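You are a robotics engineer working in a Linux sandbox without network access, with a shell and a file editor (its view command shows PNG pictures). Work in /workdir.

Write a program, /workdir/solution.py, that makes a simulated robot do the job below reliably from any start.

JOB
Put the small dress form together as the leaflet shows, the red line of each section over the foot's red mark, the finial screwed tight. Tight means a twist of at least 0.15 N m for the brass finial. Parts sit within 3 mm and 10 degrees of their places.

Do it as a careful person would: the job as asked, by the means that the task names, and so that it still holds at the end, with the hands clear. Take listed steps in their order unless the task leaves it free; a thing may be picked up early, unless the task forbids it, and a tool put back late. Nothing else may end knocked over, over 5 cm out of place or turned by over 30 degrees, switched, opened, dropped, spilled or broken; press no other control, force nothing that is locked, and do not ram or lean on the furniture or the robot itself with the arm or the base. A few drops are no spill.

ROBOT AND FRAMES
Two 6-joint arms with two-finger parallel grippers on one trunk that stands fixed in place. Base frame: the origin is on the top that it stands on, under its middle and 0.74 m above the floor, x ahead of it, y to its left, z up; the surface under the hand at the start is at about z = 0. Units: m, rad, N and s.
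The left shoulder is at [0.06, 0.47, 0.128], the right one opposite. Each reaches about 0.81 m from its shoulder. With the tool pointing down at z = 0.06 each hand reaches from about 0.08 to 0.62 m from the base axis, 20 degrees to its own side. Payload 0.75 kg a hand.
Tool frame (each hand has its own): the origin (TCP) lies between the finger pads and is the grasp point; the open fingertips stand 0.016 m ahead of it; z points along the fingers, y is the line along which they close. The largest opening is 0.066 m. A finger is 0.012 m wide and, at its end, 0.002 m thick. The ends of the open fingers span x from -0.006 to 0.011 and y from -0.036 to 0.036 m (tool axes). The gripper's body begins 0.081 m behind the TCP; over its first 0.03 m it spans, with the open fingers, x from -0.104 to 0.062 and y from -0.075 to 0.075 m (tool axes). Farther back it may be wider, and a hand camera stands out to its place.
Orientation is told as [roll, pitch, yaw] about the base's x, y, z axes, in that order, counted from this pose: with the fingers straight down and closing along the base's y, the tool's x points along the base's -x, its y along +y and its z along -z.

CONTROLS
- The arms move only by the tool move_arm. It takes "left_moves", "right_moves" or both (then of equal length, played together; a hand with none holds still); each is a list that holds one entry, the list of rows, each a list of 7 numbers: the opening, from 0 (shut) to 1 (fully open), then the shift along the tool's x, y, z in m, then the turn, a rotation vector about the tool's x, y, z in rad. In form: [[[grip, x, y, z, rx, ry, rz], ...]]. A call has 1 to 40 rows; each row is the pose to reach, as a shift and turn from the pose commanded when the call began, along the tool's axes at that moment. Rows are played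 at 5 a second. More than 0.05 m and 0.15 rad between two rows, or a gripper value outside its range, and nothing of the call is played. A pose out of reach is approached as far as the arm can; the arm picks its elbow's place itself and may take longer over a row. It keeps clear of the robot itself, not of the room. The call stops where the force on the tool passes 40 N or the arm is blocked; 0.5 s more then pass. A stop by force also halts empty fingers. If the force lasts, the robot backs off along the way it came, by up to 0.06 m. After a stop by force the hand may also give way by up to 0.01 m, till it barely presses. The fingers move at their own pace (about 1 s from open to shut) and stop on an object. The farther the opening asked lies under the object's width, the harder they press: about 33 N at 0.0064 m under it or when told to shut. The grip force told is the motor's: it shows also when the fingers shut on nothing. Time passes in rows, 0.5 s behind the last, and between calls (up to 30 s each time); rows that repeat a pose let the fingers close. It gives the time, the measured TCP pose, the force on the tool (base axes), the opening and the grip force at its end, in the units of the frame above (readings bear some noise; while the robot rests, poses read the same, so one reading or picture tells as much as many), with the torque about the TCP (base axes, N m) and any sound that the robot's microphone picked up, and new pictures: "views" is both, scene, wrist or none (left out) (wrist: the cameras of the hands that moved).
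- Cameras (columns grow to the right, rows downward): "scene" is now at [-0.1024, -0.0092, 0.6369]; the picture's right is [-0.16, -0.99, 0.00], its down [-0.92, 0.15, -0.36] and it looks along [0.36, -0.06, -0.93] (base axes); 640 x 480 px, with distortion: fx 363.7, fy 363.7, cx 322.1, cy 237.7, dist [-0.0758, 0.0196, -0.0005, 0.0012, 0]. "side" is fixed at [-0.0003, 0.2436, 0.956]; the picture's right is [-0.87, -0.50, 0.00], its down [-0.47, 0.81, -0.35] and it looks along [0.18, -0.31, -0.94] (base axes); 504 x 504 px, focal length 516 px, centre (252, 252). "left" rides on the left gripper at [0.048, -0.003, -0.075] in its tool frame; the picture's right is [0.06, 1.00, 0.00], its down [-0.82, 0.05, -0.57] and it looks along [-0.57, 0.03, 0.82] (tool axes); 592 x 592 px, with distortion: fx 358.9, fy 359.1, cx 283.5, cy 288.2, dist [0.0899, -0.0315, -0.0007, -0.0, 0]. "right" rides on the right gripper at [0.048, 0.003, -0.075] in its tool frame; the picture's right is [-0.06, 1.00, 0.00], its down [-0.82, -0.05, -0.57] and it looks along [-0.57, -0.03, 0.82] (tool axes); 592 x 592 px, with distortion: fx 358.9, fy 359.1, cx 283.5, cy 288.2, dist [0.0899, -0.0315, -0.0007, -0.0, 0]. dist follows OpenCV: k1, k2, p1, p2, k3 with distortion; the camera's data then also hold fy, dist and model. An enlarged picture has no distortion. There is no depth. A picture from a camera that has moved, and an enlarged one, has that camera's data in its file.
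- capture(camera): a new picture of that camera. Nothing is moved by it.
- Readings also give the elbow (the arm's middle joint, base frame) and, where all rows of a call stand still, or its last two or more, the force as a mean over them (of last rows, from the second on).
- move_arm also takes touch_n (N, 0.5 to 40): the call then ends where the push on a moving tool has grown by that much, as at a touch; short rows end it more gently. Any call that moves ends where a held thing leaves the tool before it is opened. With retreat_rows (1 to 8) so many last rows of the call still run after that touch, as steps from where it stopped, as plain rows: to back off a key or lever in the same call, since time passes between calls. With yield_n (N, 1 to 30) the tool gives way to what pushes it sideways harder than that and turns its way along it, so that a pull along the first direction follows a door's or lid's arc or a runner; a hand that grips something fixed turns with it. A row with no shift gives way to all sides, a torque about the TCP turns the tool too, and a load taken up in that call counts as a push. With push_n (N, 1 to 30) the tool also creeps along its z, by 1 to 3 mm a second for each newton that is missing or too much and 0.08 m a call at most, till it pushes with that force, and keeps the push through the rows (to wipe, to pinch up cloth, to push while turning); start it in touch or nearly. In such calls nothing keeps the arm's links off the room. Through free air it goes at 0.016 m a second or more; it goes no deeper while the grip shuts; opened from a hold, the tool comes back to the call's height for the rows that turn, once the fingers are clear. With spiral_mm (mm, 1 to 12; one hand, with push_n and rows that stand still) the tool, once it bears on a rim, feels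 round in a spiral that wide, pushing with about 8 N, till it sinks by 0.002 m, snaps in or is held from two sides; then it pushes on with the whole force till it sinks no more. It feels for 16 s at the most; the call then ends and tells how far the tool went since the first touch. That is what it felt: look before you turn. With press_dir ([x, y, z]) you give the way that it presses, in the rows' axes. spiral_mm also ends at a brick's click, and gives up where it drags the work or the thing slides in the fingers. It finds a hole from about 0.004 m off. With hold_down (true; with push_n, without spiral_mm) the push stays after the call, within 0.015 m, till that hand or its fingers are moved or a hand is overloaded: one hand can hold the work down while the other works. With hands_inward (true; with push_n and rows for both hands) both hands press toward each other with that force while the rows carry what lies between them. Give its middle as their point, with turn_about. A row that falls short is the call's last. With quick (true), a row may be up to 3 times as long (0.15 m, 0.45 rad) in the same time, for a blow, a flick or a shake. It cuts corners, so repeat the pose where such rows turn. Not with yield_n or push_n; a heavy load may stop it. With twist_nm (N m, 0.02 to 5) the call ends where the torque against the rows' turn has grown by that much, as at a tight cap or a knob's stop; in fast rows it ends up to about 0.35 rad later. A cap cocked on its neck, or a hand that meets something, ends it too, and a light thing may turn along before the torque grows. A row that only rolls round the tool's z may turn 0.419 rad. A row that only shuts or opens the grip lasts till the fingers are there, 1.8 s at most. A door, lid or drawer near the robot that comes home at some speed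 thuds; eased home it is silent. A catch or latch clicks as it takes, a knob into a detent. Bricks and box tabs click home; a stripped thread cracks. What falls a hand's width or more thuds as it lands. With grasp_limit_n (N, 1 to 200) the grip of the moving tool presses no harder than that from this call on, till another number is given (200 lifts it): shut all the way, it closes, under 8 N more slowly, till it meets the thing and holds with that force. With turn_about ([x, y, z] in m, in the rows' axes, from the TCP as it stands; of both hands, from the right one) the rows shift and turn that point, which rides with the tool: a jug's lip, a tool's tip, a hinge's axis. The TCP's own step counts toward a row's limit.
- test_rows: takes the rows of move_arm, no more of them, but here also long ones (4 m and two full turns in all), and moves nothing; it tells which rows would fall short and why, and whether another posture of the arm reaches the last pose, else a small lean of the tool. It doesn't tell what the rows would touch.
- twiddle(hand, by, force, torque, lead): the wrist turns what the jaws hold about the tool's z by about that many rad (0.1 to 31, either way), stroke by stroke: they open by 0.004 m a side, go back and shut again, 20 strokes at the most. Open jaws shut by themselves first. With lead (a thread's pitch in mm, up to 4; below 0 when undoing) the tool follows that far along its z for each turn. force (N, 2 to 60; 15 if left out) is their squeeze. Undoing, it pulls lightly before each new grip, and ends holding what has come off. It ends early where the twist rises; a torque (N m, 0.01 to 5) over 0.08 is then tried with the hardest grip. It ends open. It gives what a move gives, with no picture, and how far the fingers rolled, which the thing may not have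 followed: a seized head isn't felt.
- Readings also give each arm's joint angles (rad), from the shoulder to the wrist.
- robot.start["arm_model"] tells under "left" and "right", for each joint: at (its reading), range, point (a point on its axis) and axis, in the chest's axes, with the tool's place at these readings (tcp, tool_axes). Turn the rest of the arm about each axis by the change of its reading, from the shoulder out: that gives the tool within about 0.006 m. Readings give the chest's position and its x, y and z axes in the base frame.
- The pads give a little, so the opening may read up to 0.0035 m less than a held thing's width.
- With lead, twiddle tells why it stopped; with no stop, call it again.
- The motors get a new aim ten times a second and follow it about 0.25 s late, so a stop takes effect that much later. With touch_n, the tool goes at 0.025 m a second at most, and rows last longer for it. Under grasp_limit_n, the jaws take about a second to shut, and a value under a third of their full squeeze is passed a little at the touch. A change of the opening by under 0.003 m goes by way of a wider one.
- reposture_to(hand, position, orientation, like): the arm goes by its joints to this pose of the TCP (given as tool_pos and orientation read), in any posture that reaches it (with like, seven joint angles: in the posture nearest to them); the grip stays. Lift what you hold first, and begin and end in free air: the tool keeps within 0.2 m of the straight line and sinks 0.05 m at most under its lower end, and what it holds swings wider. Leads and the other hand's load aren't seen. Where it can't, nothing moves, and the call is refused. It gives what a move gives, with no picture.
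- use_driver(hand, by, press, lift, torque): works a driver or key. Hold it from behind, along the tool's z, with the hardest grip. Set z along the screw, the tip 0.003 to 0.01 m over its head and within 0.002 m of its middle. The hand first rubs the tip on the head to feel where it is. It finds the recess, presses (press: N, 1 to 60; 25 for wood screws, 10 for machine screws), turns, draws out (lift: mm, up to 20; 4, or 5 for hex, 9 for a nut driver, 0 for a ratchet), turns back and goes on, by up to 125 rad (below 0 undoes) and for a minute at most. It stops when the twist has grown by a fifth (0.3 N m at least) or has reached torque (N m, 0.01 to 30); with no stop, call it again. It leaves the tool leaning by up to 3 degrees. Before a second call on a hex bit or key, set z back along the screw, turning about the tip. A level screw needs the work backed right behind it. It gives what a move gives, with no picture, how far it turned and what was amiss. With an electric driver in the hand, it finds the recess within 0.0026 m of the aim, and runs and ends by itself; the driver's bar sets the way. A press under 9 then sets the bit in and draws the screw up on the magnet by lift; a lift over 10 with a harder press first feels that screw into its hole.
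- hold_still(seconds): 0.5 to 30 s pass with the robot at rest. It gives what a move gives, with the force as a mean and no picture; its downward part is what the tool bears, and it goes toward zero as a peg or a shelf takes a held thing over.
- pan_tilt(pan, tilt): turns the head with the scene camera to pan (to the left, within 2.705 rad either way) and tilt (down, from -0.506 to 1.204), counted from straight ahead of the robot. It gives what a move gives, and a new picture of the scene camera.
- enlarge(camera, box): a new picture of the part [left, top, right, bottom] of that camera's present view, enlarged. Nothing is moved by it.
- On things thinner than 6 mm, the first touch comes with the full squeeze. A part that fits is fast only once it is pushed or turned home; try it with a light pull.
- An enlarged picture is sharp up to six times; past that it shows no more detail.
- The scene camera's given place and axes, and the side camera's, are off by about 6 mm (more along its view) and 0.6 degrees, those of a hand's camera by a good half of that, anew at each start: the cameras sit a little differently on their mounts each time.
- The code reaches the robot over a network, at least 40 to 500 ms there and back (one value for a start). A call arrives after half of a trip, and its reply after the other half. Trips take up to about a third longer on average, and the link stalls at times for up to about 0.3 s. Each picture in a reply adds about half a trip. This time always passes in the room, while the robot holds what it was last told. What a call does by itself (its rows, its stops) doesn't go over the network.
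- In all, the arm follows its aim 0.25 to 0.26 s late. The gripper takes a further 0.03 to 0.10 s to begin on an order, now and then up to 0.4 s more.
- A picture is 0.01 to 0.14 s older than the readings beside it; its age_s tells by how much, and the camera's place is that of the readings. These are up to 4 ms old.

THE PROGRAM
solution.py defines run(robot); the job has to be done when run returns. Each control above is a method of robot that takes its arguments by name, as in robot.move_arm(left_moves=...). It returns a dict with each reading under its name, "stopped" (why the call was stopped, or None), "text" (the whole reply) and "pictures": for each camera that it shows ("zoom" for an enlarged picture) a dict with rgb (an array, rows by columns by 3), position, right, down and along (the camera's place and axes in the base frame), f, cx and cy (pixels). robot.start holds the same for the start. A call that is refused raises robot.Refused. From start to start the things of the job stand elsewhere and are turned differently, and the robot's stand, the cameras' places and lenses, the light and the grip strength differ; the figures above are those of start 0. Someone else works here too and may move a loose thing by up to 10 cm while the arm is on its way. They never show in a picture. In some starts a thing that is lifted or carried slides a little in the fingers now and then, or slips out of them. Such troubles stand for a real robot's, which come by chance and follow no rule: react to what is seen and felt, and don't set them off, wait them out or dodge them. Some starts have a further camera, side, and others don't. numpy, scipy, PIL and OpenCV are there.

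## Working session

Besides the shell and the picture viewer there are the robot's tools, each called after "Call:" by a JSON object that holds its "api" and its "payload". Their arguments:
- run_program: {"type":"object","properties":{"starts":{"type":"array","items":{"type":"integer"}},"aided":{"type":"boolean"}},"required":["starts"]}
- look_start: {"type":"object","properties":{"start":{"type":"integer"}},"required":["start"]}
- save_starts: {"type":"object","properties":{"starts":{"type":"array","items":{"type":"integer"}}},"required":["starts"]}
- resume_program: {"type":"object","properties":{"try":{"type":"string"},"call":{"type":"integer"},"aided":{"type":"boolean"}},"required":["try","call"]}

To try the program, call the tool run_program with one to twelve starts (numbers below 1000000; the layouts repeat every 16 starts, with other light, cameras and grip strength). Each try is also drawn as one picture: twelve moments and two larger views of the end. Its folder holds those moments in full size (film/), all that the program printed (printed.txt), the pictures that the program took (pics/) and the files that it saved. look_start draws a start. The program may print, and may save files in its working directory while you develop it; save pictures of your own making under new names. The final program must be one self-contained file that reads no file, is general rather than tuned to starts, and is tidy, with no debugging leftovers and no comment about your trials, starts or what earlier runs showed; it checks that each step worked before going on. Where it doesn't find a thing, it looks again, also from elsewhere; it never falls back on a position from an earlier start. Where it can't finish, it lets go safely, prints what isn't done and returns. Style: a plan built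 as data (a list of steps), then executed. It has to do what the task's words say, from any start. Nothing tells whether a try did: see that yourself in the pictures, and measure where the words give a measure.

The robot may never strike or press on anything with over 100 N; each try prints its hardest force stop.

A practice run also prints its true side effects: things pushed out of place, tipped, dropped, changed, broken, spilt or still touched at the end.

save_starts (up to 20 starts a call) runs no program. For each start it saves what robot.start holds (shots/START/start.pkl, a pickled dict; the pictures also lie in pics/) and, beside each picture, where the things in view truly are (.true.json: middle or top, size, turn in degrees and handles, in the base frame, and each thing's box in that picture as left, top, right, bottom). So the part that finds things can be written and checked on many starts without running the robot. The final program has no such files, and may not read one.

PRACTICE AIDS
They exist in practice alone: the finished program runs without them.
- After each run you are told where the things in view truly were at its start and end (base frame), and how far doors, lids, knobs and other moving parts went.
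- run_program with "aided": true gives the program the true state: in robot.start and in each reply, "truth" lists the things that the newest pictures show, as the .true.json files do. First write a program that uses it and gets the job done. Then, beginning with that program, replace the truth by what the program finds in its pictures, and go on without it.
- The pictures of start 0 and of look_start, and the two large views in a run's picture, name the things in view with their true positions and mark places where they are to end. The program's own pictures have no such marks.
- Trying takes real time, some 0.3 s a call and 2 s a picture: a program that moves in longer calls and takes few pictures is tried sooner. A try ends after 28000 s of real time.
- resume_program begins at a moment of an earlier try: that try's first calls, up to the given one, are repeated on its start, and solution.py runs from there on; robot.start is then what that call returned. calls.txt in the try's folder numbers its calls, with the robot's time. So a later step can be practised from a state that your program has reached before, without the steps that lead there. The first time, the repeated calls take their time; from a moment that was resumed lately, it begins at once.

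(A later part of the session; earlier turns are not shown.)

```bash
cd /workdir && cat src/i_room.py src/k_holds.py
```

```text
# ---------------------------------------------------------------- keeping clear

LEVERS = np.array([0.45, 0.45, 0.4, 0.15, 0.22, 0.12])  # about how far each joint moves the hand, in m a rad


def strain(q):
    """A cost that grows as joints near their ends or the arm nears a singular posture."""
    if q is None:
        return np.inf
    return np.sum(np.exp((LOWEST - q) / 0.2) + np.exp((q - HIGHEST) / 0.1))


class Room:
    """All that one hand has to keep off. Poses, by name, may stand in for those of things; None leaves one out."""
    FAR = 38 * MM

    def __init__(self, cell, hand, **poses):
        self.hand, self.cell = hand, cell
        other, = (other for other in cell.hands if other is not hand)
        solids = [(t.shape, poses.get(t.name, t.T)) for t in cell.obstacles() if t is not hand.held]
        solids += cell.fixtures() + [piece[:2] for piece in other.pieces(other.q, other.width)]
        clouds = [apply(T, shape.cloud) for shape, T in solids if T is not None]
        self.tree = cKDTree(np.vstack(clouds + [cell.clutter]), balanced_tree=False, compact_nodes=False)

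    def distance(self, X, margin):
        return self.tree.query(X, distance_upper_bound=self.FAR + margin)[0].min() - margin

    def height(self, X):
        X = X[X[:, 2] < 2 * self.FAR]
        return (X[:, 2] - self.cell.floor(X, 2 * MM)).min(initial=np.inf)

    def gaps(self, q, opening, load=None, grasping=False):
        """How much more than they must the load and each piece of the arm keep off everything."""
        pieces, clouds = self.hand.pieces(q, opening), []
        if load:
            pieces.append((load.shape, self.hand.shoulder.T @ tool_pose(q) @ load.local, 2 * MM))
        for shape, T, margin in reversed(pieces):
            X = apply(T, shape.sample(1500))
            clouds.append(X)
            if grasping and shape in FINGERS.values():
                yield min(self.FAR, 2 * self.distance(X, margin)) if self.height(X) > 0.7 * MM else -1.0
            else:
                yield min(self.FAR, self.distance(X, margin), self.height(X) - margin)
        barred = self.barred(q, np.vstack(clouds[-6:-3])[::2])
        yield -barred if barred > 0 else self.FAR

    def gap(self, q, opening, grasping=False):
        """The least of the empty arm's gaps, or the first that is lacking."""
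        least = self.FAR
        for gap in self.gaps(q, opening, grasping=grasping):
            least = min(least, gap)
            if least < 0:
                break
        return least

    def barred(self, q, X):
        """How deep points of the hand, where the readings put them, lie in the space that the robot keeps it out of."""
        hand = self.hand
        links = [hand.base @ T for T in link_poses(q - hand.linkage.error(q))]
        X = apply(links[3] @ inverse(hand.shoulder.T @ tool_pose(q)), X)
        own = [(shape, links[link], margin) for link, shape, margin in BODY[:2]]
        own += [(PEDESTAL, hand.base, 4 * MM), (MAST, np.eye(4), 4 * MM)]
        return max(solid.depth(apply(inverse(T), X)).max() + margin
                   for shape, T, margin in own for solid in shape.solids)

    def gap_along(self, A, B, opening):
        line = self.hand.line(A, B, 18 * MM + apart(A, B) / 20)
        gap = -1.0 if line is None else self.FAR
        for q in [] if line is None else line:
            if gap > 0:
                gap = min(gap, self.gap(q, opening, grasping=True))
        return gap

    def standoff(self, T, opening):
        """The gap that is kept on the way between the tool's pose and the best place to come from, and that place."""
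        back = unit(np.cross(T[:3, 1], UP))
        back *= np.sign(back @ (T[:3, 0] * 0.1 - T[:3, 2]))
        best = (-1.0, T)
        for rank, way in enumerate([-T[:3, 2] * 55 * MM, UP * 60 * MM, back * 50 * MM + UP * 8 * MM]):
            if best[0] < 5 * MM:
                gap = self.gap_along(T, shifted(T, way), opening) * 0.7 ** rank
                best = max(best, (gap, shifted(T, way)), key=lambda option: option[0])
        return best

    def route(self, goal, opening, load, margin):
        """Lines of joint angles to the goal that keep the margin, or at need half of it, except near their ends.

        There a piece of the arm may touch nothing just because another piece is close to something.
        """
        hand, random, share = self.hand, self.cell.random, 1.0
        ends = [(q, np.fromiter(self.gaps(q, opening, load), float) - 2 * MM) for q in (hand.q, goal)]
        ends = [(q, np.minimum(gaps, max(gaps.min(), 6 * MM))) for q, gaps in ends]

        def free(q):
            needed = np.min([gaps + 0.12 * norm((q - end) * LEVERS) for end, gaps in ends], 0).clip(max=margin)
            return all(gap > min(need, share * need) for gap, need in zip(self.gaps(q, opening, load), needed))

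        def steps(a, b):
            return np.linspace(a, b, int(norm((a - b) * LEVERS) / (6 * MM + share * margin / 2)) + 2)[1:]

        def grow(tree, target):
            """Extends the nearest branch toward the target while that is free, and returns it."""
            branch = tree[norm(([branch[-1] for branch in tree] - target) * LEVERS).argmin()]
            for q in itertools.takewhile(free, steps(branch[-1], target)):
                branch = [*branch, q]
                tree.append(branch)
            return branch

        trees, beacons = ([[hand.q]], [[goal]]), np.array([hand.q, goal, hand.joints(hand.rest)])
        for trial in range(500):
            side, spread = trial % 2, min(0.004 * trial, 0.12) * random.random() / LEVERS
            around = (random.dirichlet([1, 1, 0.6]) @ beacons if random.random() < 0.4
                      else trees[side][random.integers(len(trees[side]))][-1])
            one = grow(trees[side], np.clip(around + random.normal(0, spread), LOWEST + 0.1, HIGHEST - 0.1)
                       if trial else goal)
            other = grow(trees[1 - side], one[-1])
            if np.allclose(one[-1], other[-1]):
                way, lines = (one + other[-2::-1])[::1 - 2 * side], []
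                while len(way) > 1:
                    last = next(k for k in range(len(way) - 1, 0, -1)
                                if k == 1 or all(map(free, random.permutation(steps(way[0], way[k])))))
                    lines, way = [*lines, np.linspace(way[0], way[last], 25)], way[last:]
                return lines
            share = max(0.5, share - 0.002)
        raise Trouble(f"the {hand.side} hand has no free way")


# ---------------------------------------------------------------- choosing holds

@dataclass
class Grip:
    """How a thing may be held. A place is a height on its axis and how far ahead of the TCP that lies, in mm.

    Angles are the tool's to that axis, in degrees: the best and the flattest for fitting the thing, and all to try.
    """
    places: tuple
    spins: range
    best_angle: float
    flattest: float = 70
    angles: tuple = (0, 15, 30, 45, 56, 62, 75, 90, 110, 130, -15, -30, -45, -56)


ANY_SPIN, ACROSS = range(0, 360, 15), range(0, 360, 180)
GRIPS = {
    "pole": Grip(((130, 3), (130, 11)), range(0, 360, 90), 66, 70, (56, 62, 68, 75, 90, 105, -50, -60, -75, -90)),
    "column": Grip(((19, 4), (19, 10)), ANY_SPIN, 58),
    "hip": Grip(((23, 2), (27, 5), (37, 5)), ACROSS, 58),
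    "waist": Grip(((22, 2), (26, 5), (36, 5)), ACROSS, 56),
    "bust": Grip(((26, 2), (30, 5), (37, 5)), ACROSS, 50),
    "neck": Grip(((11, 4), (11, 10)), ANY_SPIN, 30),
    "plate": Grip(((5, 5), (5, 11), (5, 15)), ANY_SPIN, 15),
    "finial": Grip(((16.5, 2.5), (16.5, 7), (16.5, 11)), ANY_SPIN, 0, 1),
}


class Hold:
    """A hand and its tool's pose in the frame of a thing, with the costs of that for fitting and for carrying it."""

    def __init__(self, hand, grasp, width, cost=0.0, shakiness=0.0):
        self.hand, self.grasp, self.width, self.cost, self.shakiness = hand, grasp, width, cost, shakiness
        self.opening = min(OPENING, width + 18 * MM)

    def strain(self, T, rise):
        """The joints' cost of holding the thing at T and of rising with it."""
        tool = T @ self.grasp
        low = strain(self.hand.joints(tool))
        return low if low == np.inf else low + strain(self.hand.joints(shifted(tool, UP * rise)))

    def risk(self, room, T, rise):
        """The cost of how close to other things that takes the hand, coming or going empty included."""
        tool = T @ self.grasp
        gap = room.gap_along(tool, shifted(tool, UP * rise), self.width)
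        gap = min(gap, room.standoff(tool, self.opening)[0]) if gap > 0 else gap
        return 3 * np.exp(-gap / (4 * MM)) if gap > 0 else np.inf


def holds_of(thing, hands, grip):
    cloud, holds = thing.shape.cloud, []
    for spin, angle, (rank, (height, pad)) in itertools.product(grip.spins, grip.angles, enumerate(grip.places)):
        R = pointing(spin * DEG, angle * DEG)
        across = cloud[abs(cloud[:, 2] - height * MM) < 10 * MM] @ R[:, 1]
        grasp = pose(R, (UP * height - R[:, 2] * pad) * MM + R[:, 1] * (across.min() + across.max()) / 2)
        if abs(angle) < 65:
            grasp[2, 3] += max(0, 1.7 * MM - apply(grasp, FINGERS[1].cloud)[:, 2].min())
        holds += [Hold(hand, grasp, np.ptp(across), abs(angle - grip.best_angle) / 60 + 0.4 * rank, 0.8 * rank)
                  for hand in hands]
    return holds


def cheapest(options, further, count):
    """The few cheapest options (cost, ...) whose further cost, which is slow to reckon, is finite; the best first."""
    chosen = []
    for cost, *option in sorted(options, key=lambda option: option[0]):
        if cost == np.inf or len(chosen) == count:
            break
        cost += further(*option)
        if cost < np.inf:
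            chosen.append((cost, *option))
    return sorted(chosen, key=lambda option: option[0])


class Chooser:
    """Finds a hold that takes a thing to one of its goals, or first to a spot from where another hold can."""
    LIFT = 40 * MM

    def __init__(self, cell, thing, lift=LIFT, **poses):
        self.cell, self.thing, self.lift = cell, thing, lift
        self.rooms = {hand: Room(cell, hand, **{**poses, thing.name: None}) for hand in cell.hands}
        self.holds, self.risks = holds_of(thing, cell.hands, GRIPS[thing.name]), {}

    def risk(self, hold, T, rise):
        key = hold, T.tobytes()
        if key not in self.risks:
            self.risks[key] = hold.risk(self.rooms[hold.hand], T, rise)
        return self.risks[key]

    def taking(self, hold):
        """The cost of a hold where the thing lies. Those like one that failed cost more, and at last are given up."""
        failed = sum(hand is hold.hand and apart(grasp, hold.grasp) < 45 * MM for hand, grasp in self.thing.failed)
        return hold.strain(self.thing.T, self.lift) + hold.shakiness + (1.5 * failed if failed < 3 else np.inf)

    def givings(self, goals, rise):
        return [(hold.cost + hold.strain(goal, rise), hold, goal) for hold in self.holds for goal in goals
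                if hold.grasp[2, 2] < -np.cos(GRIPS[self.thing.name].flattest * DEG)]

    def cost_of_taking(self, T):
        """The cost of the best of a sample of holds, were the thing to lie at T."""
        holds = [hold for hold in self.holds if (T @ hold.grasp)[2, 2] < -np.cos(66 * DEG)]
        sample = np.random.default_rng(0).permutation(holds)[:120]
        options = cheapest([(hold.strain(T, self.lift) + hold.shakiness, hold) for hold in sample],
                           lambda hold: self.risk(hold, T, self.lift), 4)
        return options[0][0] if options else np.inf

    def direct(self, givings, rise):
        taking = {hold: self.taking(hold) for hold in {option[1] for option in givings if option[0] < np.inf}}
        options = [(cost + taking[hold], hold, goal) for cost, hold, goal in givings if hold in taking]

        def risk(hold, goal):
            first = self.risk(hold, self.thing.T, self.lift)
            return first if first == np.inf else first + self.risk(hold, goal, rise)

        return cheapest(options, risk, 10)

    def from_above(self):
        """The best hold along the thing's axis for turning it where it is."""
        options = self.direct(self.givings([self.thing.T], 0), 0)
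        if not options:
            raise Trouble(f"neither hand can come at the {self.thing.name} from above")
        return options[0][1]

    def spots(self):
        """The cost and the place of free and even spots."""
        cell, room = self.cell, self.rooms[self.cell.hands[0]]
        ring = np.array([level(a) for a in np.arange(12) * np.pi / 6]) * (self.thing.shape.box[1, 0] + 8 * MM)
        spots = []
        for x, y in itertools.product(np.arange(0.08, 0.4, 0.02), np.arange(-0.32, 0.33, 0.02)):
            z = cell.flat_under(ring + [x, y, 0])
            free = room.tree.query([x, y, 15 * MM])[0] - ring[0, 0]
            if z is not None and free > 15 * MM:
                away = norm(self.thing.middle[:2] - [x, y])
                spots.append((np.exp(-free / 0.04) + away / 0.6, np.array([x, y, z])))
        chosen = []
        for cost, spot in sorted(spots, key=lambda option: option[0]):
            if all(norm(spot - other) > 55 * MM for _, other in chosen):
                chosen.append((cost, spot))
        return chosen

    def rest_poses(self, hold, tilt, spots):
        """The cost and the pose for the ways in which a hold can put the thing down at this tilt."""
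        shape, poses = self.thing.shape, []
        for side in (0, np.pi)[:1 + (tilt != 0)]:
            R = about_x(tilt * DEG) @ about_z(side - heading(hold.grasp[:3, 1]))
            offset = R @ shape.middle * [1, 1, 0] + UP * (shape.cloud @ R[2]).min()
            if (R @ hold.grasp[:3, 2])[2] < -np.cos(66 * DEG):
                poses += [(cost, pose(about_z(yaw), spot) @ pose(R, -offset))
                          for cost, spot in spots for yaw in np.arange(12) * np.pi / 6]
        return [(cost + hold.strain(T, self.LIFT), T) for cost, T in poses]

    def by_way_of(self, tilt, seconds):
        """Holds and rest poses at this tilt from which one of the second holds, if any are given, can go on."""
        spots = self.spots()
        usable = [hold for hold in self.holds if self.rest_poses(hold, tilt, spots[:1])]
        firsts = [option for hand in self.cell.hands for option in cheapest(
            [(self.taking(hold) + abs(hold.grasp[2, 2] + 1) / 2, hold) for hold in usable if hold.hand is hand],
            lambda hold: self.risk(hold, self.thing.T, self.lift), 12)[:3]]
        options = []
        for first_cost, hold in firsts:
            for cost, T in self.rest_poses(hold, tilt, spots):
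                if cost < np.inf:
                    nexts = [(more + second.strain(T, self.LIFT), second) for more, second in seconds] or [(0, hold)]
                    options += [(first_cost + cost + more, hold, T, second)
                                for more, second in sorted(nexts, key=lambda option: option[0])[:2]]

        def risk(hold, T, second):
            last = self.risk(second, T, self.LIFT)
            return last if last == np.inf else last + self.risk(hold, T, self.LIFT)

        return cheapest(options, risk, 10)

    def choose(self, goals, rise, fair):
        """A hold, if there is one, and the pose to put the thing down in unless it can go to a goal at a fair cost."""
        givings = self.givings(goals, rise)
        direct = self.direct(givings, rise)
        if direct and direct[0][0] < fair:
            return direct[0][1], None
        seconds = [option[:2] for hand in self.cell.hands for option in cheapest(
            [option for option in givings if option[1].hand is hand],
            lambda hold, goal: self.risk(hold, goal, rise), 8)[:4]]
        if not seconds:
            raise Trouble(f"neither hand can bring the {self.thing.name} to its place")
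        tilts, leaning = self.thing.looks.tilts, angle_between(self.thing.T[:3, 2], UP) / DEG
        staged = self.by_way_of(tilts[0], seconds)
        if direct and (not staged or direct[0][0] < staged[0][0] + 1):
            return direct[0][1], None
        steep = [(0, hold) for hold in self.holds if hold.hand is min(seconds, key=lambda option: option[0])[1].hand
                 and hold.grasp[2, 2] < -0.99 and not hold.shakiness]
        if steep and not staged:
            staged = self.by_way_of(tilts[0], steep[::len(steep) // 6 + 1])
        for tilt in tilts[1:]:
            if not staged and 0 < tilt < leaning + 20 and not len(self.thing.shape.red):
                staged = self.by_way_of(tilt, [])
        return staged[0][1:3] if staged else (None, None)


class Tipping:
    """A fallen thing's quarter turn from T onto the face that lies ahead.

    One that fits between the fingers is pinched and rolled over. A longer one is scooped up by its overhanging end.
    """

    def __init__(self, cell, thing, T, ahead):
        self.cell, self.T, self.X, self.middle = cell, T, apply(T, thing.shape.cloud), apply(T, thing.shape.middle)
        self.ahead = T[:3, :3] @ ahead
        self.way = unit(self.ahead * [1, 1, 0])
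        self.hinge = np.cross(UP, self.way)
        self.below = np.cross(self.hinge, self.ahead)
        self.pinched = np.ptp(self.X @ self.ahead) < OPENING - 6 * MM
        edge = self.X[np.argmax(self.X @ (-self.way - UP))]
        self.edge = edge - self.hinge * ((edge - self.middle) @ self.hinge)

    def open_to_fingers(self):
        """Tells whether no board lies in the way of the finger that has to go under the thing."""
        lane = self.edge - np.outer(np.arange(-10, 50, 5) * MM, self.way)
        return self.pinched or self.cell.floor(lane, 12 * MM).max() < self.edge[2] - 5 * MM

    def tipped(self, angle):
        """The thing's pose when it has got so far from level."""
        pivot = self.X[np.argmax(self.X @ (self.way - UP))]
        M = pose(turn(self.hinge * (angle + np.arcsin(self.ahead[2]))), pivot) @ pose(None, -pivot)
        X = apply(M, self.X)
        return shifted(M, -UP * (X[:, 2] - self.cell.floor(X)).min()) @ self.T

    def tools(self, roll):
        """The tool's poses on the way."""
        def tool(forward, tips):
            across = self.hinge * roll
            return pose(np.c_[across, np.cross(forward, across), forward], tips - forward * 16 * MM)

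        def carried(T, angle):
            return self.tipped(angle * DEG) @ inverse(self.T) @ T

        along, low = (self.X - self.middle) @ self.ahead, (self.X - self.middle) @ self.below
        if self.pinched:
            grip = tool(self.below, self.middle + self.below * (low.min() + 24 * MM))
            return [grip] + [carried(grip, angle) for angle in (20, 40, 58)]
        slant = turn(self.hinge * 28 * DEG) @ self.way
        pad = np.cross(self.hinge, slant)
        edge = np.r_[self.edge[:2], max(self.edge[2] - 4.5 * MM, self.cell.floor(self.edge[None])[0] + MM)]
        tools = [tool(slant, edge + self.way * ahead * MM - pad * OPENING / 2) for ahead in (-6, 10)]
        for angle, depth, slack in ((15, 10, 0), (30, 10, 0), (48, 14, 0), (62, 42, 3), (75, 42, 5), (88, 42, 5)):
            reach = along.min() + depth * MM
            under = self.middle + self.ahead * reach + self.below * (low[along < reach].max() + slack * MM)
            forward = turn(self.hinge * (np.clip(angle, 28, 55) - angle) * DEG) @ self.ahead
            tools.append(carried(tool(forward, under - np.cross(self.hinge, forward) * OPENING / 2), angle))
        return tools
```

```bash
cd /workdir && cat src/p_form.py src/z_plan.py
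```

```text
# ---------------------------------------------------------------- the dress form

TIGHT = 0.15  # N m
AWKWARD = 0.85  # the cost of a hold above which the stand is better moved
STROKE = 2.75  # rad of the last joint, either way


@dataclass
class Joint:
    """A part, what it goes onto, and the heights on that at which its underside enters and comes to rest."""
    part: str
    base: str
    entry: float
    seat: float

    @property
    def run(self):
        return self.entry - self.seat

    @property
    def rise(self):
        """How high over its seat the part is brought before it is lined up."""
        return self.run + (11 if self.part == "finial" else 20) * MM


POLE = Joint("pole", "foot", 40 * MM, 10 * MM)
COLUMN, HIP, WAIST, BUST, NECK, PLATE, FINIAL = (
    Joint(part, "pole", SHAPES["pole"].height, seat * MM) for part, seat in
    [("column", 34), ("hip", 70), ("waist", 120), ("bust", 162), ("neck", 233), ("plate", 253), ("finial", 262)])


class Builder(Worker):
    def __init__(self, robot):
        super().__init__(robot)
        self.foot, self.pole = self.cell.foot, self.cell.pole
        self.entered, self.pushed_by, self.pushed_for = None, np.zeros(3), None

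    def seats(self, joint):
        return [self.things[joint.base].T @ pose(about_z(k * np.pi / 2), UP * joint.seat) for k in range(4)]

    def goals(self, joint):
        """The poses in which the part sits right."""
        return [T for T in self.seats(joint) if not len(SHAPES[joint.part].red) or T[:3, 0] @ self.foot.T[:3, 0] > 0.7]

    def nearest_goal(self, joint):
        return min(self.goals(joint), key=lambda goal: apart(goal, self.things[joint.part].T))

    def height_on(self, joint, play=3.5 * MM):
        """How high over its seat the part is, or None if it isn't in line with it."""
        miss = inverse(self.nearest_goal(joint)) @ self.things[joint.part].T
        if norm(miss[:2, 3]) < play and norm(turn_of(miss[:3, :3])) < 12 * DEG:
            return miss[2, 3]

    def seated(self, joint):
        thing, height = self.things[joint.part], self.height_on(joint)
        return thing.found and thing.parent is self.things[joint.base] and height is not None and abs(height) < 2.5 * MM

    def pin_on(self, joint, down):
        """Takes in that the part is on its base, to within their play, and perhaps all the way down."""
        thing, goal = self.things[joint.part], self.nearest_goal(joint)
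        self.belief.pin(thing, self.things[joint.base], goal, [0.4 * MM, 0.4 * MM, 0.3 * MM if down else 1],
                        np.array([0.9, 0.9, 2.5]) * DEG, thing.T)

    def loosen_stand(self, amount):
        """Allows for the foot having slid and the pole having rocked in it."""
        foot, pole, shift, tilt = self.foot, self.pole, amount * MM, amount * DEG
        self.belief.loosen(foot, np.array([1, 1, 0.02]) * shift, np.array([0.02, 0.02, 0.7]) * tilt, foot.T)
        if pole.parent is foot:
            self.belief.loosen(pole, 0.1 * MM, np.array([0.25, 0.25, 1]) * tilt, foot.T @ pose(None, UP * POLE.entry))

    def stack(self):
        return self.cell.riding_on(self.foot)

    def line_up(self, hand, joint, from_head):
        """Measures the held part and what it goes onto."""
        cell, base = self.cell, self.things[joint.base]
        views = [self.check_hold(hand)]
        if from_head:
            views.append(cell.close_up(hand.held.middle, apply(base.T, UP * (joint.entry - 25 * MM))))
        seen = []
        for view in views:
            seen.append(cell.sight(view, base))
            cell.look(view, [t for t in self.stack() if t is not base] + [hand.held] * (view.camera is cell.scene))
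        if from_head and True not in seen:
            if False in seen or cell.sight(cell.close_up(self.foot.middle), self.foot) is False:
                raise Trouble(f"the {base.name} isn't where it was")

    def bring_over(self, hand, joint, yaw=0.0):
        """Brings the held part just over its entry. Returns the tool's pose for each height over the seat."""
        thing, base = hand.held, self.things[joint.base]
        hold, room = Hold(hand, inverse(thing.local), hand.width), Room(self.cell, hand)
        options = cheapest([(hold.strain(goal, joint.rise) + apart(goal, thing.T), goal) for goal in self.goals(joint)],
                           lambda goal: hold.risk(room, shifted(goal, UP * 5 * MM), joint.rise - 5 * MM), 4)
        if not options:
            raise Trouble(f"the {thing.name} can't be fitted as it is held")
        seat = inverse(base.T) @ options[0][1] @ pose(about_z(yaw))

        def tool_at(height):
            return base.T @ shifted(seat, UP * height) @ inverse(thing.local)

        self.travel(hand, tool_at(joint.rise))
        self.line_up(hand, joint, from_head=True)
        hand.settle(tool_at(joint.run + 8 * MM), 2 * MM, 2, thing.local[:3, 3], [1, 1, 0.5])
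        self.line_up(hand, joint, from_head=joint.part == "pole")
        hand.settle(tool_at(joint.run + 4 * MM), 0.8 * MM, 5, thing.local[:3, 3], [1, 1, 0.3])
        return tool_at

    def slide_on(self, hand, joint):
        """Threads the held part, turned a little either way if it catches, and takes it down to its seat."""
        inside = max(joint.run - 20 * MM, 0)
        for yaw in (0, 6 * DEG, -6 * DEG):
            tool_at = self.bring_over(hand, joint, yaw)
            self.entered = joint
            hand.glide(tool_at(inside), 0.15, free=False)
            self.loosen_stand(1)
            self.line_up(hand, joint, from_head=False)
            height = self.height_on(joint, 5 * MM)
            if height is not None and height < inside + 4.5 * MM:
                break
            hand.glide(shifted(hand.T, UP * 30 * MM))
            self.entered = None
        else:
            raise Trouble(f"the {joint.part} doesn't go on")
        self.pin_on(joint, down=False)
        for _ in range(2):
            height = (inverse(self.nearest_goal(joint)) @ hand.held.T)[2, 3]
            if height > 1.5 * MM:
                hand.glide(tool_at(-0.5 * MM), 0.3, free=False)
        self.let_go(hand, self.things[joint.base])
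        self.entered = None

    def check_seat(self, hand, joint):
        """Raises unless the part that the hand has let go shows on its seat."""
        cell, thing = self.cell, self.things[joint.part]
        self.pin_on(joint, down=True)
        self.belief.loosen(thing, np.array([0.3, 0.3, 2]) * MM, 1 * DEG, thing.T)
        self.loosen_stand(2)
        near = cell.sight(cell.capture(hand), thing)
        self.withdraw(hand)
        view = cell.close_up(thing.middle, apply(self.things[joint.base].T, UP * joint.seat))
        cell.look(view, [other for other in self.stack() if other is not thing])
        if not cell.sight(view, thing) and not near:
            self.belief.attach(thing, None)
            thing.found = False
        if not self.seated(joint):
            raise Trouble(f"the {thing.name} doesn't sit on its place")
        self.pin_on(joint, down=True)

    def find_on_base(self, joint):
        """Looks whether a part that was lost has come to rest on its base."""
        thing, base = self.things[joint.part], self.things[joint.base]
        view = self.cell.close_up(*(apply(base.T, UP * z) for z in (joint.seat, joint.entry + thing.shape.height)))
        self.loosen_stand(2)
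        self.cell.look(view, self.stack())
        hiders, fits = self.cell.hiders(view, thing), []
        heights = np.unique(np.maximum(joint.run - np.array([0, 3.5 * MM, 7 * MM, 12 * MM, joint.run]), 0))
        for seat, height in itertools.product(self.seats(joint), heights):
            T = shifted(seat, UP * height)
            sighting = view.fit(thing.shape, T, T, scatter(T, 1.5 * MM, 4 * DEG, T), hiders)
            fits.append((likeness(view, thing, sighting, hiders) - 0.05 * (height > 0), T))
        score, T = max(fits, key=lambda fit: fit[0])
        if score > 0.55:
            self.belief.put(thing, T, base)
            self.belief.loosen(thing, 1.5 * MM, 4 * DEG, T)
            thing.found, thing.front = True, 0.0
            self.cell.sight(view, thing)

    def locate(self, joint):
        thing = self.things[joint.part]
        if not thing.found and norm((thing.middle - self.foot.middle)[:2]) < 60 * MM:
            self.find_on_base(joint)
        self.check_table()
        if not thing.found:
            self.search(thing)
        self.confirm_front(thing)

    def awkwardness(self, joint, shift=0.0):
        """The cost of the best hold that has room to fit the part, were the stand shifted."""
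        poses = {thing.name: shifted(thing.T, shift) if thing in self.stack() else None for thing in self.cell.found()}
        chooser = Chooser(self.cell, self.things[joint.part], **poses)
        givings = chooser.givings([shifted(self.goals(joint)[0], shift)], joint.rise)
        options = cheapest(givings, lambda hold, goal: 0 if chooser.risk(hold, goal, joint.rise) < 3 else np.inf, 1)
        return options[0][0] if options else np.inf

    def bring_within_reach(self, joint):
        """Pushes the foot a little where the part is hard to fit otherwise, minding the parts that come later."""
        def pushes():
            for shift in self.shifts(self.foot):
                cost = self.awkwardness(joint, shift) if norm(self.pushed_by + shift) < 43 * MM else np.inf
                if cost < now:
                    cost += sum(min(self.awkwardness(other, shift), 4) for other in later)
                    yield cost + norm(shift) / 0.07, before, shift

        later = [other for other in (WAIST, BUST, FINIAL) if other.seat > joint.seat]
        now, before = self.awkwardness(joint), self.foot.middle
        if now == np.inf or now > AWKWARD and self.pushed_for is not joint and norm(self.pushed_by) < 20 * MM:
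            self.pushed_for = joint
            try:
                self.push(self.foot, pushes())
            finally:
                self.pushed_by += self.foot.middle - before

    def stand_up(self, joint):
        """A section that has fallen over is too wide for the fingers, so it is tipped till it stands."""
        thing = self.things[joint.part]
        for _ in range(6):
            if thing.looks is not SECTION or thing.T[2, 2] > 0.7:
                return
            self.help_up(thing)
            self.locate(joint)
        raise Trouble(f"the {thing.name} doesn't stand up")

    def fetch(self, joint):
        """Takes the part in a hold that can fit it, putting it down between holds as needed. Returns the hand."""
        thing = self.things[joint.part]
        self.bring_within_reach(joint)
        self.stand_up(joint)
        for fair in (3.5, 5, 7, np.inf, np.inf):
            lift = Chooser.LIFT if thing.parent is None else (self.nearest_goal(joint) - thing.T)[2, 3] + joint.rise
            chooser = Chooser(self.cell, thing, lift)
            hold, spot = chooser.choose(self.goals(joint), joint.rise, fair)
            if hold is None:
                self.make_room(thing, chooser.cost_of_taking)
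            else:
                self.pick(hold, thing, lift)
                if spot is None:
                    return hold.hand
                self.set_down(hold.hand, spot)
                self.withdraw(hold.hand)
            self.locate(joint)
        raise Trouble(f"no good hold on the {thing.name} was reached")

    def fit(self, joint):
        self.locate(joint)
        if not self.seated(joint):
            hand = self.fetch(joint)
            self.slide_on(hand, joint)
            self.check_seat(hand, joint)

    def start_thread(self, hand, joint):
        """Sets the held finial on the stud with a light push."""
        thing = hand.held
        for _ in range(3):
            if angle_between(thing.T[:3, 2], -hand.T[:3, 2]) > 6 * DEG or norm(thing.local[:2, 3]) > 4 * MM:
                raise Trouble(f"the {thing.name} sits askew in the fingers")
            tool_at = self.bring_over(hand, joint)
            hand.glide(tool_at(joint.run - 6 * MM), 0.15, free=False)
            self.loosen_stand(1)
            self.line_up(hand, joint, from_head=False)
            height = self.height_on(joint, 2.5 * MM)
            if height is not None and height < joint.run - 2.2 * MM:
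                break
            hand.glide(shifted(hand.T, UP * 14 * MM))
        else:
            raise Trouble(f"the {thing.name} doesn't go on")
        self.pin_on(joint, down=False)
        self.belief.attach(thing, self.pole)
        hand.held = None

    def over_finial(self, hand, joint):
        """The tool's pose, at its present roll, for gripping the finial on the stud."""
        T = self.things[joint.part].T
        return pose(swing(hand.T[:3, 2], -self.pole.T[:3, 2]) @ hand.T[:3, :3], apply(T, UP * 22.5 * MM))

    def grip_anew(self, hand, joint, roll=-STROKE):
        """Opens, rolls back, makes sure that the finial is on the stud and between the fingers, and shuts."""
        thing = self.things[joint.part]
        hand.open_to(40 * MM)
        hand.roll_to(roll)
        self.loosen_stand(1)
        self.belief.loosen(thing, np.array([0.2, 0.2, 1]) * MM, 0.5 * DEG, thing.T)
        if thing in self.cell.look(self.cell.capture(hand), self.stack()) or self.height_on(joint) is None:
            raise Trouble(f"the {thing.name} isn't on the stud")
        hand.settle(self.over_finial(hand, joint), 1.7 * MM, 3)
        hand.open_to(0)
        if not 20 * MM < hand.width < 28.5 * MM:
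            raise Trouble(f"the fingers closed to {hand.width / MM:.0f} mm on the {thing.name}")

    def run_down(self, hand, joint):
        """Turns the finial stroke by stroke till it begins to resist."""
        for _ in range(14):
            if hand.roll_to(STROKE, 1.5 * MM, twist_nm=0.12):
                return
            self.things[joint.part].nudge(np.r_[-UP * 0.9 * MM, 0, 0, 0])
            self.grip_anew(hand, joint)
        raise Trouble(f"the {joint.part} doesn't take on the thread")

    def tighten(self, hand, joint):
        """Turns on in slow strokes, bearing down so that the foot holds, till the twist is well over what is asked.

        The margin is made smaller where the fingers or the foot slip first.
        """
        before = self.foot.T
        for margin in (1.7, 1.7, 1.7, 1.6, 1.5, 1.4, 1.3, 1.3):
            self.grip_anew(hand, joint)
            if angle_between(before[:3, 0], self.foot.T[:3, 0]) > 10 * DEG:
                margin = 1.3
            hand.roll_to(hand.linkage.read[5], 3 * MM)
            resisted = hand.roll_to(hand.linkage.read[5] + 0.6, 0, 0.06, twist_nm=margin * TIGHT)
            self.loosen_stand(7)
            if resisted:
                return
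        raise Trouble(f"the {joint.part} doesn't get tight")

    def red_line_errors(self):
        """By how much each section's red line is turned from the foot's mark."""
        return [heading(self.foot.T[:3, :3].T @ thing.T[:3, 0]) for thing in self.stack()[1:] if len(thing.shape.red)]

    def turn_back(self, hand, joint):
        """Tightening turns the form through the play of its square holes. This brings the red lines back."""
        self.grip_anew(hand, joint, hand.linkage.read[5].clip(-STROKE + 0.5, STROKE))
        hand.roll_to(hand.linkage.read[5] + np.clip(np.mean(self.red_line_errors()), -8 * DEG, 0), 0, 0.05)
        self.loosen_stand(4)

    def screw_on(self, joint):
        thing = self.things[joint.part]
        self.locate(joint)
        if thing.parent is self.pole and self.height_on(joint) is not None:
            hold = Chooser(self.cell, thing, 0).from_above()
            hand = hold.hand
            self.approach(hold, thing)
            self.grip_anew(hand, joint)
        else:
            hand = self.fetch(joint)
            self.start_thread(hand, joint)
        self.run_down(hand, joint)
        self.tighten(hand, joint)
        self.turn_back(hand, joint)
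        self.let_go(hand)
        self.check_seat(hand, joint)

    def check_form(self, *joints):
        """Looks the finished form over."""
        self.loosen_stand(1)
        self.cell.look(self.cell.close_up(*(thing.middle for thing in self.stack())), self.stack())
        astray = [joint.part for joint in joints if not self.seated(joint)]
        if astray:
            raise Trouble(f"these aren't seen on their places: {', '.join(astray)}")
        if np.abs(self.red_line_errors()).max() > 10 * DEG:
            raise Trouble("a red line isn't over the foot's mark")

    def recover(self):
        """Gets both hands empty and clear: a part that is on its way down stays there, another is put back."""
        entered, self.entered = self.entered, None
        for hand in self.hands:
            if hand.held and not entered:
                with suppress(*MISHAPS):
                    self.put_back(hand)
            thing = hand.held
            if thing or hand.grip == 0 or self.between_fingers(hand):
                with suppress(*MISHAPS):
                    self.let_go(hand)
            for _ in range(3):
                with suppress(*MISHAPS):
                    self.withdraw(hand)
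            if thing:
                thing.found = False


# ---------------------------------------------------------------- the plan

@dataclass
class Step:
    title: str
    skill: Callable
    arguments: tuple = ()


PLAN = [
    Step("clear the view", Builder.clear_view),
    Step("look over the table", Builder.survey),
    Step("learn the left arm's errors", Builder.calibrate, ("left",)),
    Step("learn the right arm's errors", Builder.calibrate, ("right",)),
    Step("stand the pole in the foot", Builder.fit, (POLE,)),
    Step("slide on the column", Builder.fit, (COLUMN,)),
    Step("slide on the hip section", Builder.fit, (HIP,)),
    Step("slide on the waist section", Builder.fit, (WAIST,)),
    Step("slide on the bust section", Builder.fit, (BUST,)),
    Step("slide on the neck piece", Builder.fit, (NECK,)),
    Step("slide on the neck plate", Builder.fit, (PLATE,)),
    Step("screw the finial on", Builder.screw_on, (FINIAL,)),
    Step("look the form over", Builder.check_form, (POLE, COLUMN, HIP, WAIST, BUST, NECK, PLATE, FINIAL)),
]
ATTEMPTS = 12


def carry_out(builder, step):
    for _ in range(ATTEMPTS):
        try:
            step.skill(builder, *step.arguments)
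            return True
        except MISHAPS as trouble:
            print(f"Trying to {step.title}: {trouble}.")
            builder.recover()
    return False


def run(robot):
    builder = Builder(robot)
    for number, step in enumerate(PLAN):
        if not carry_out(builder, step):
            print("Not done: " + "; ".join(left.title for left in PLAN[number:]) + ".")
            return
    print("The dress form is put together.")
```

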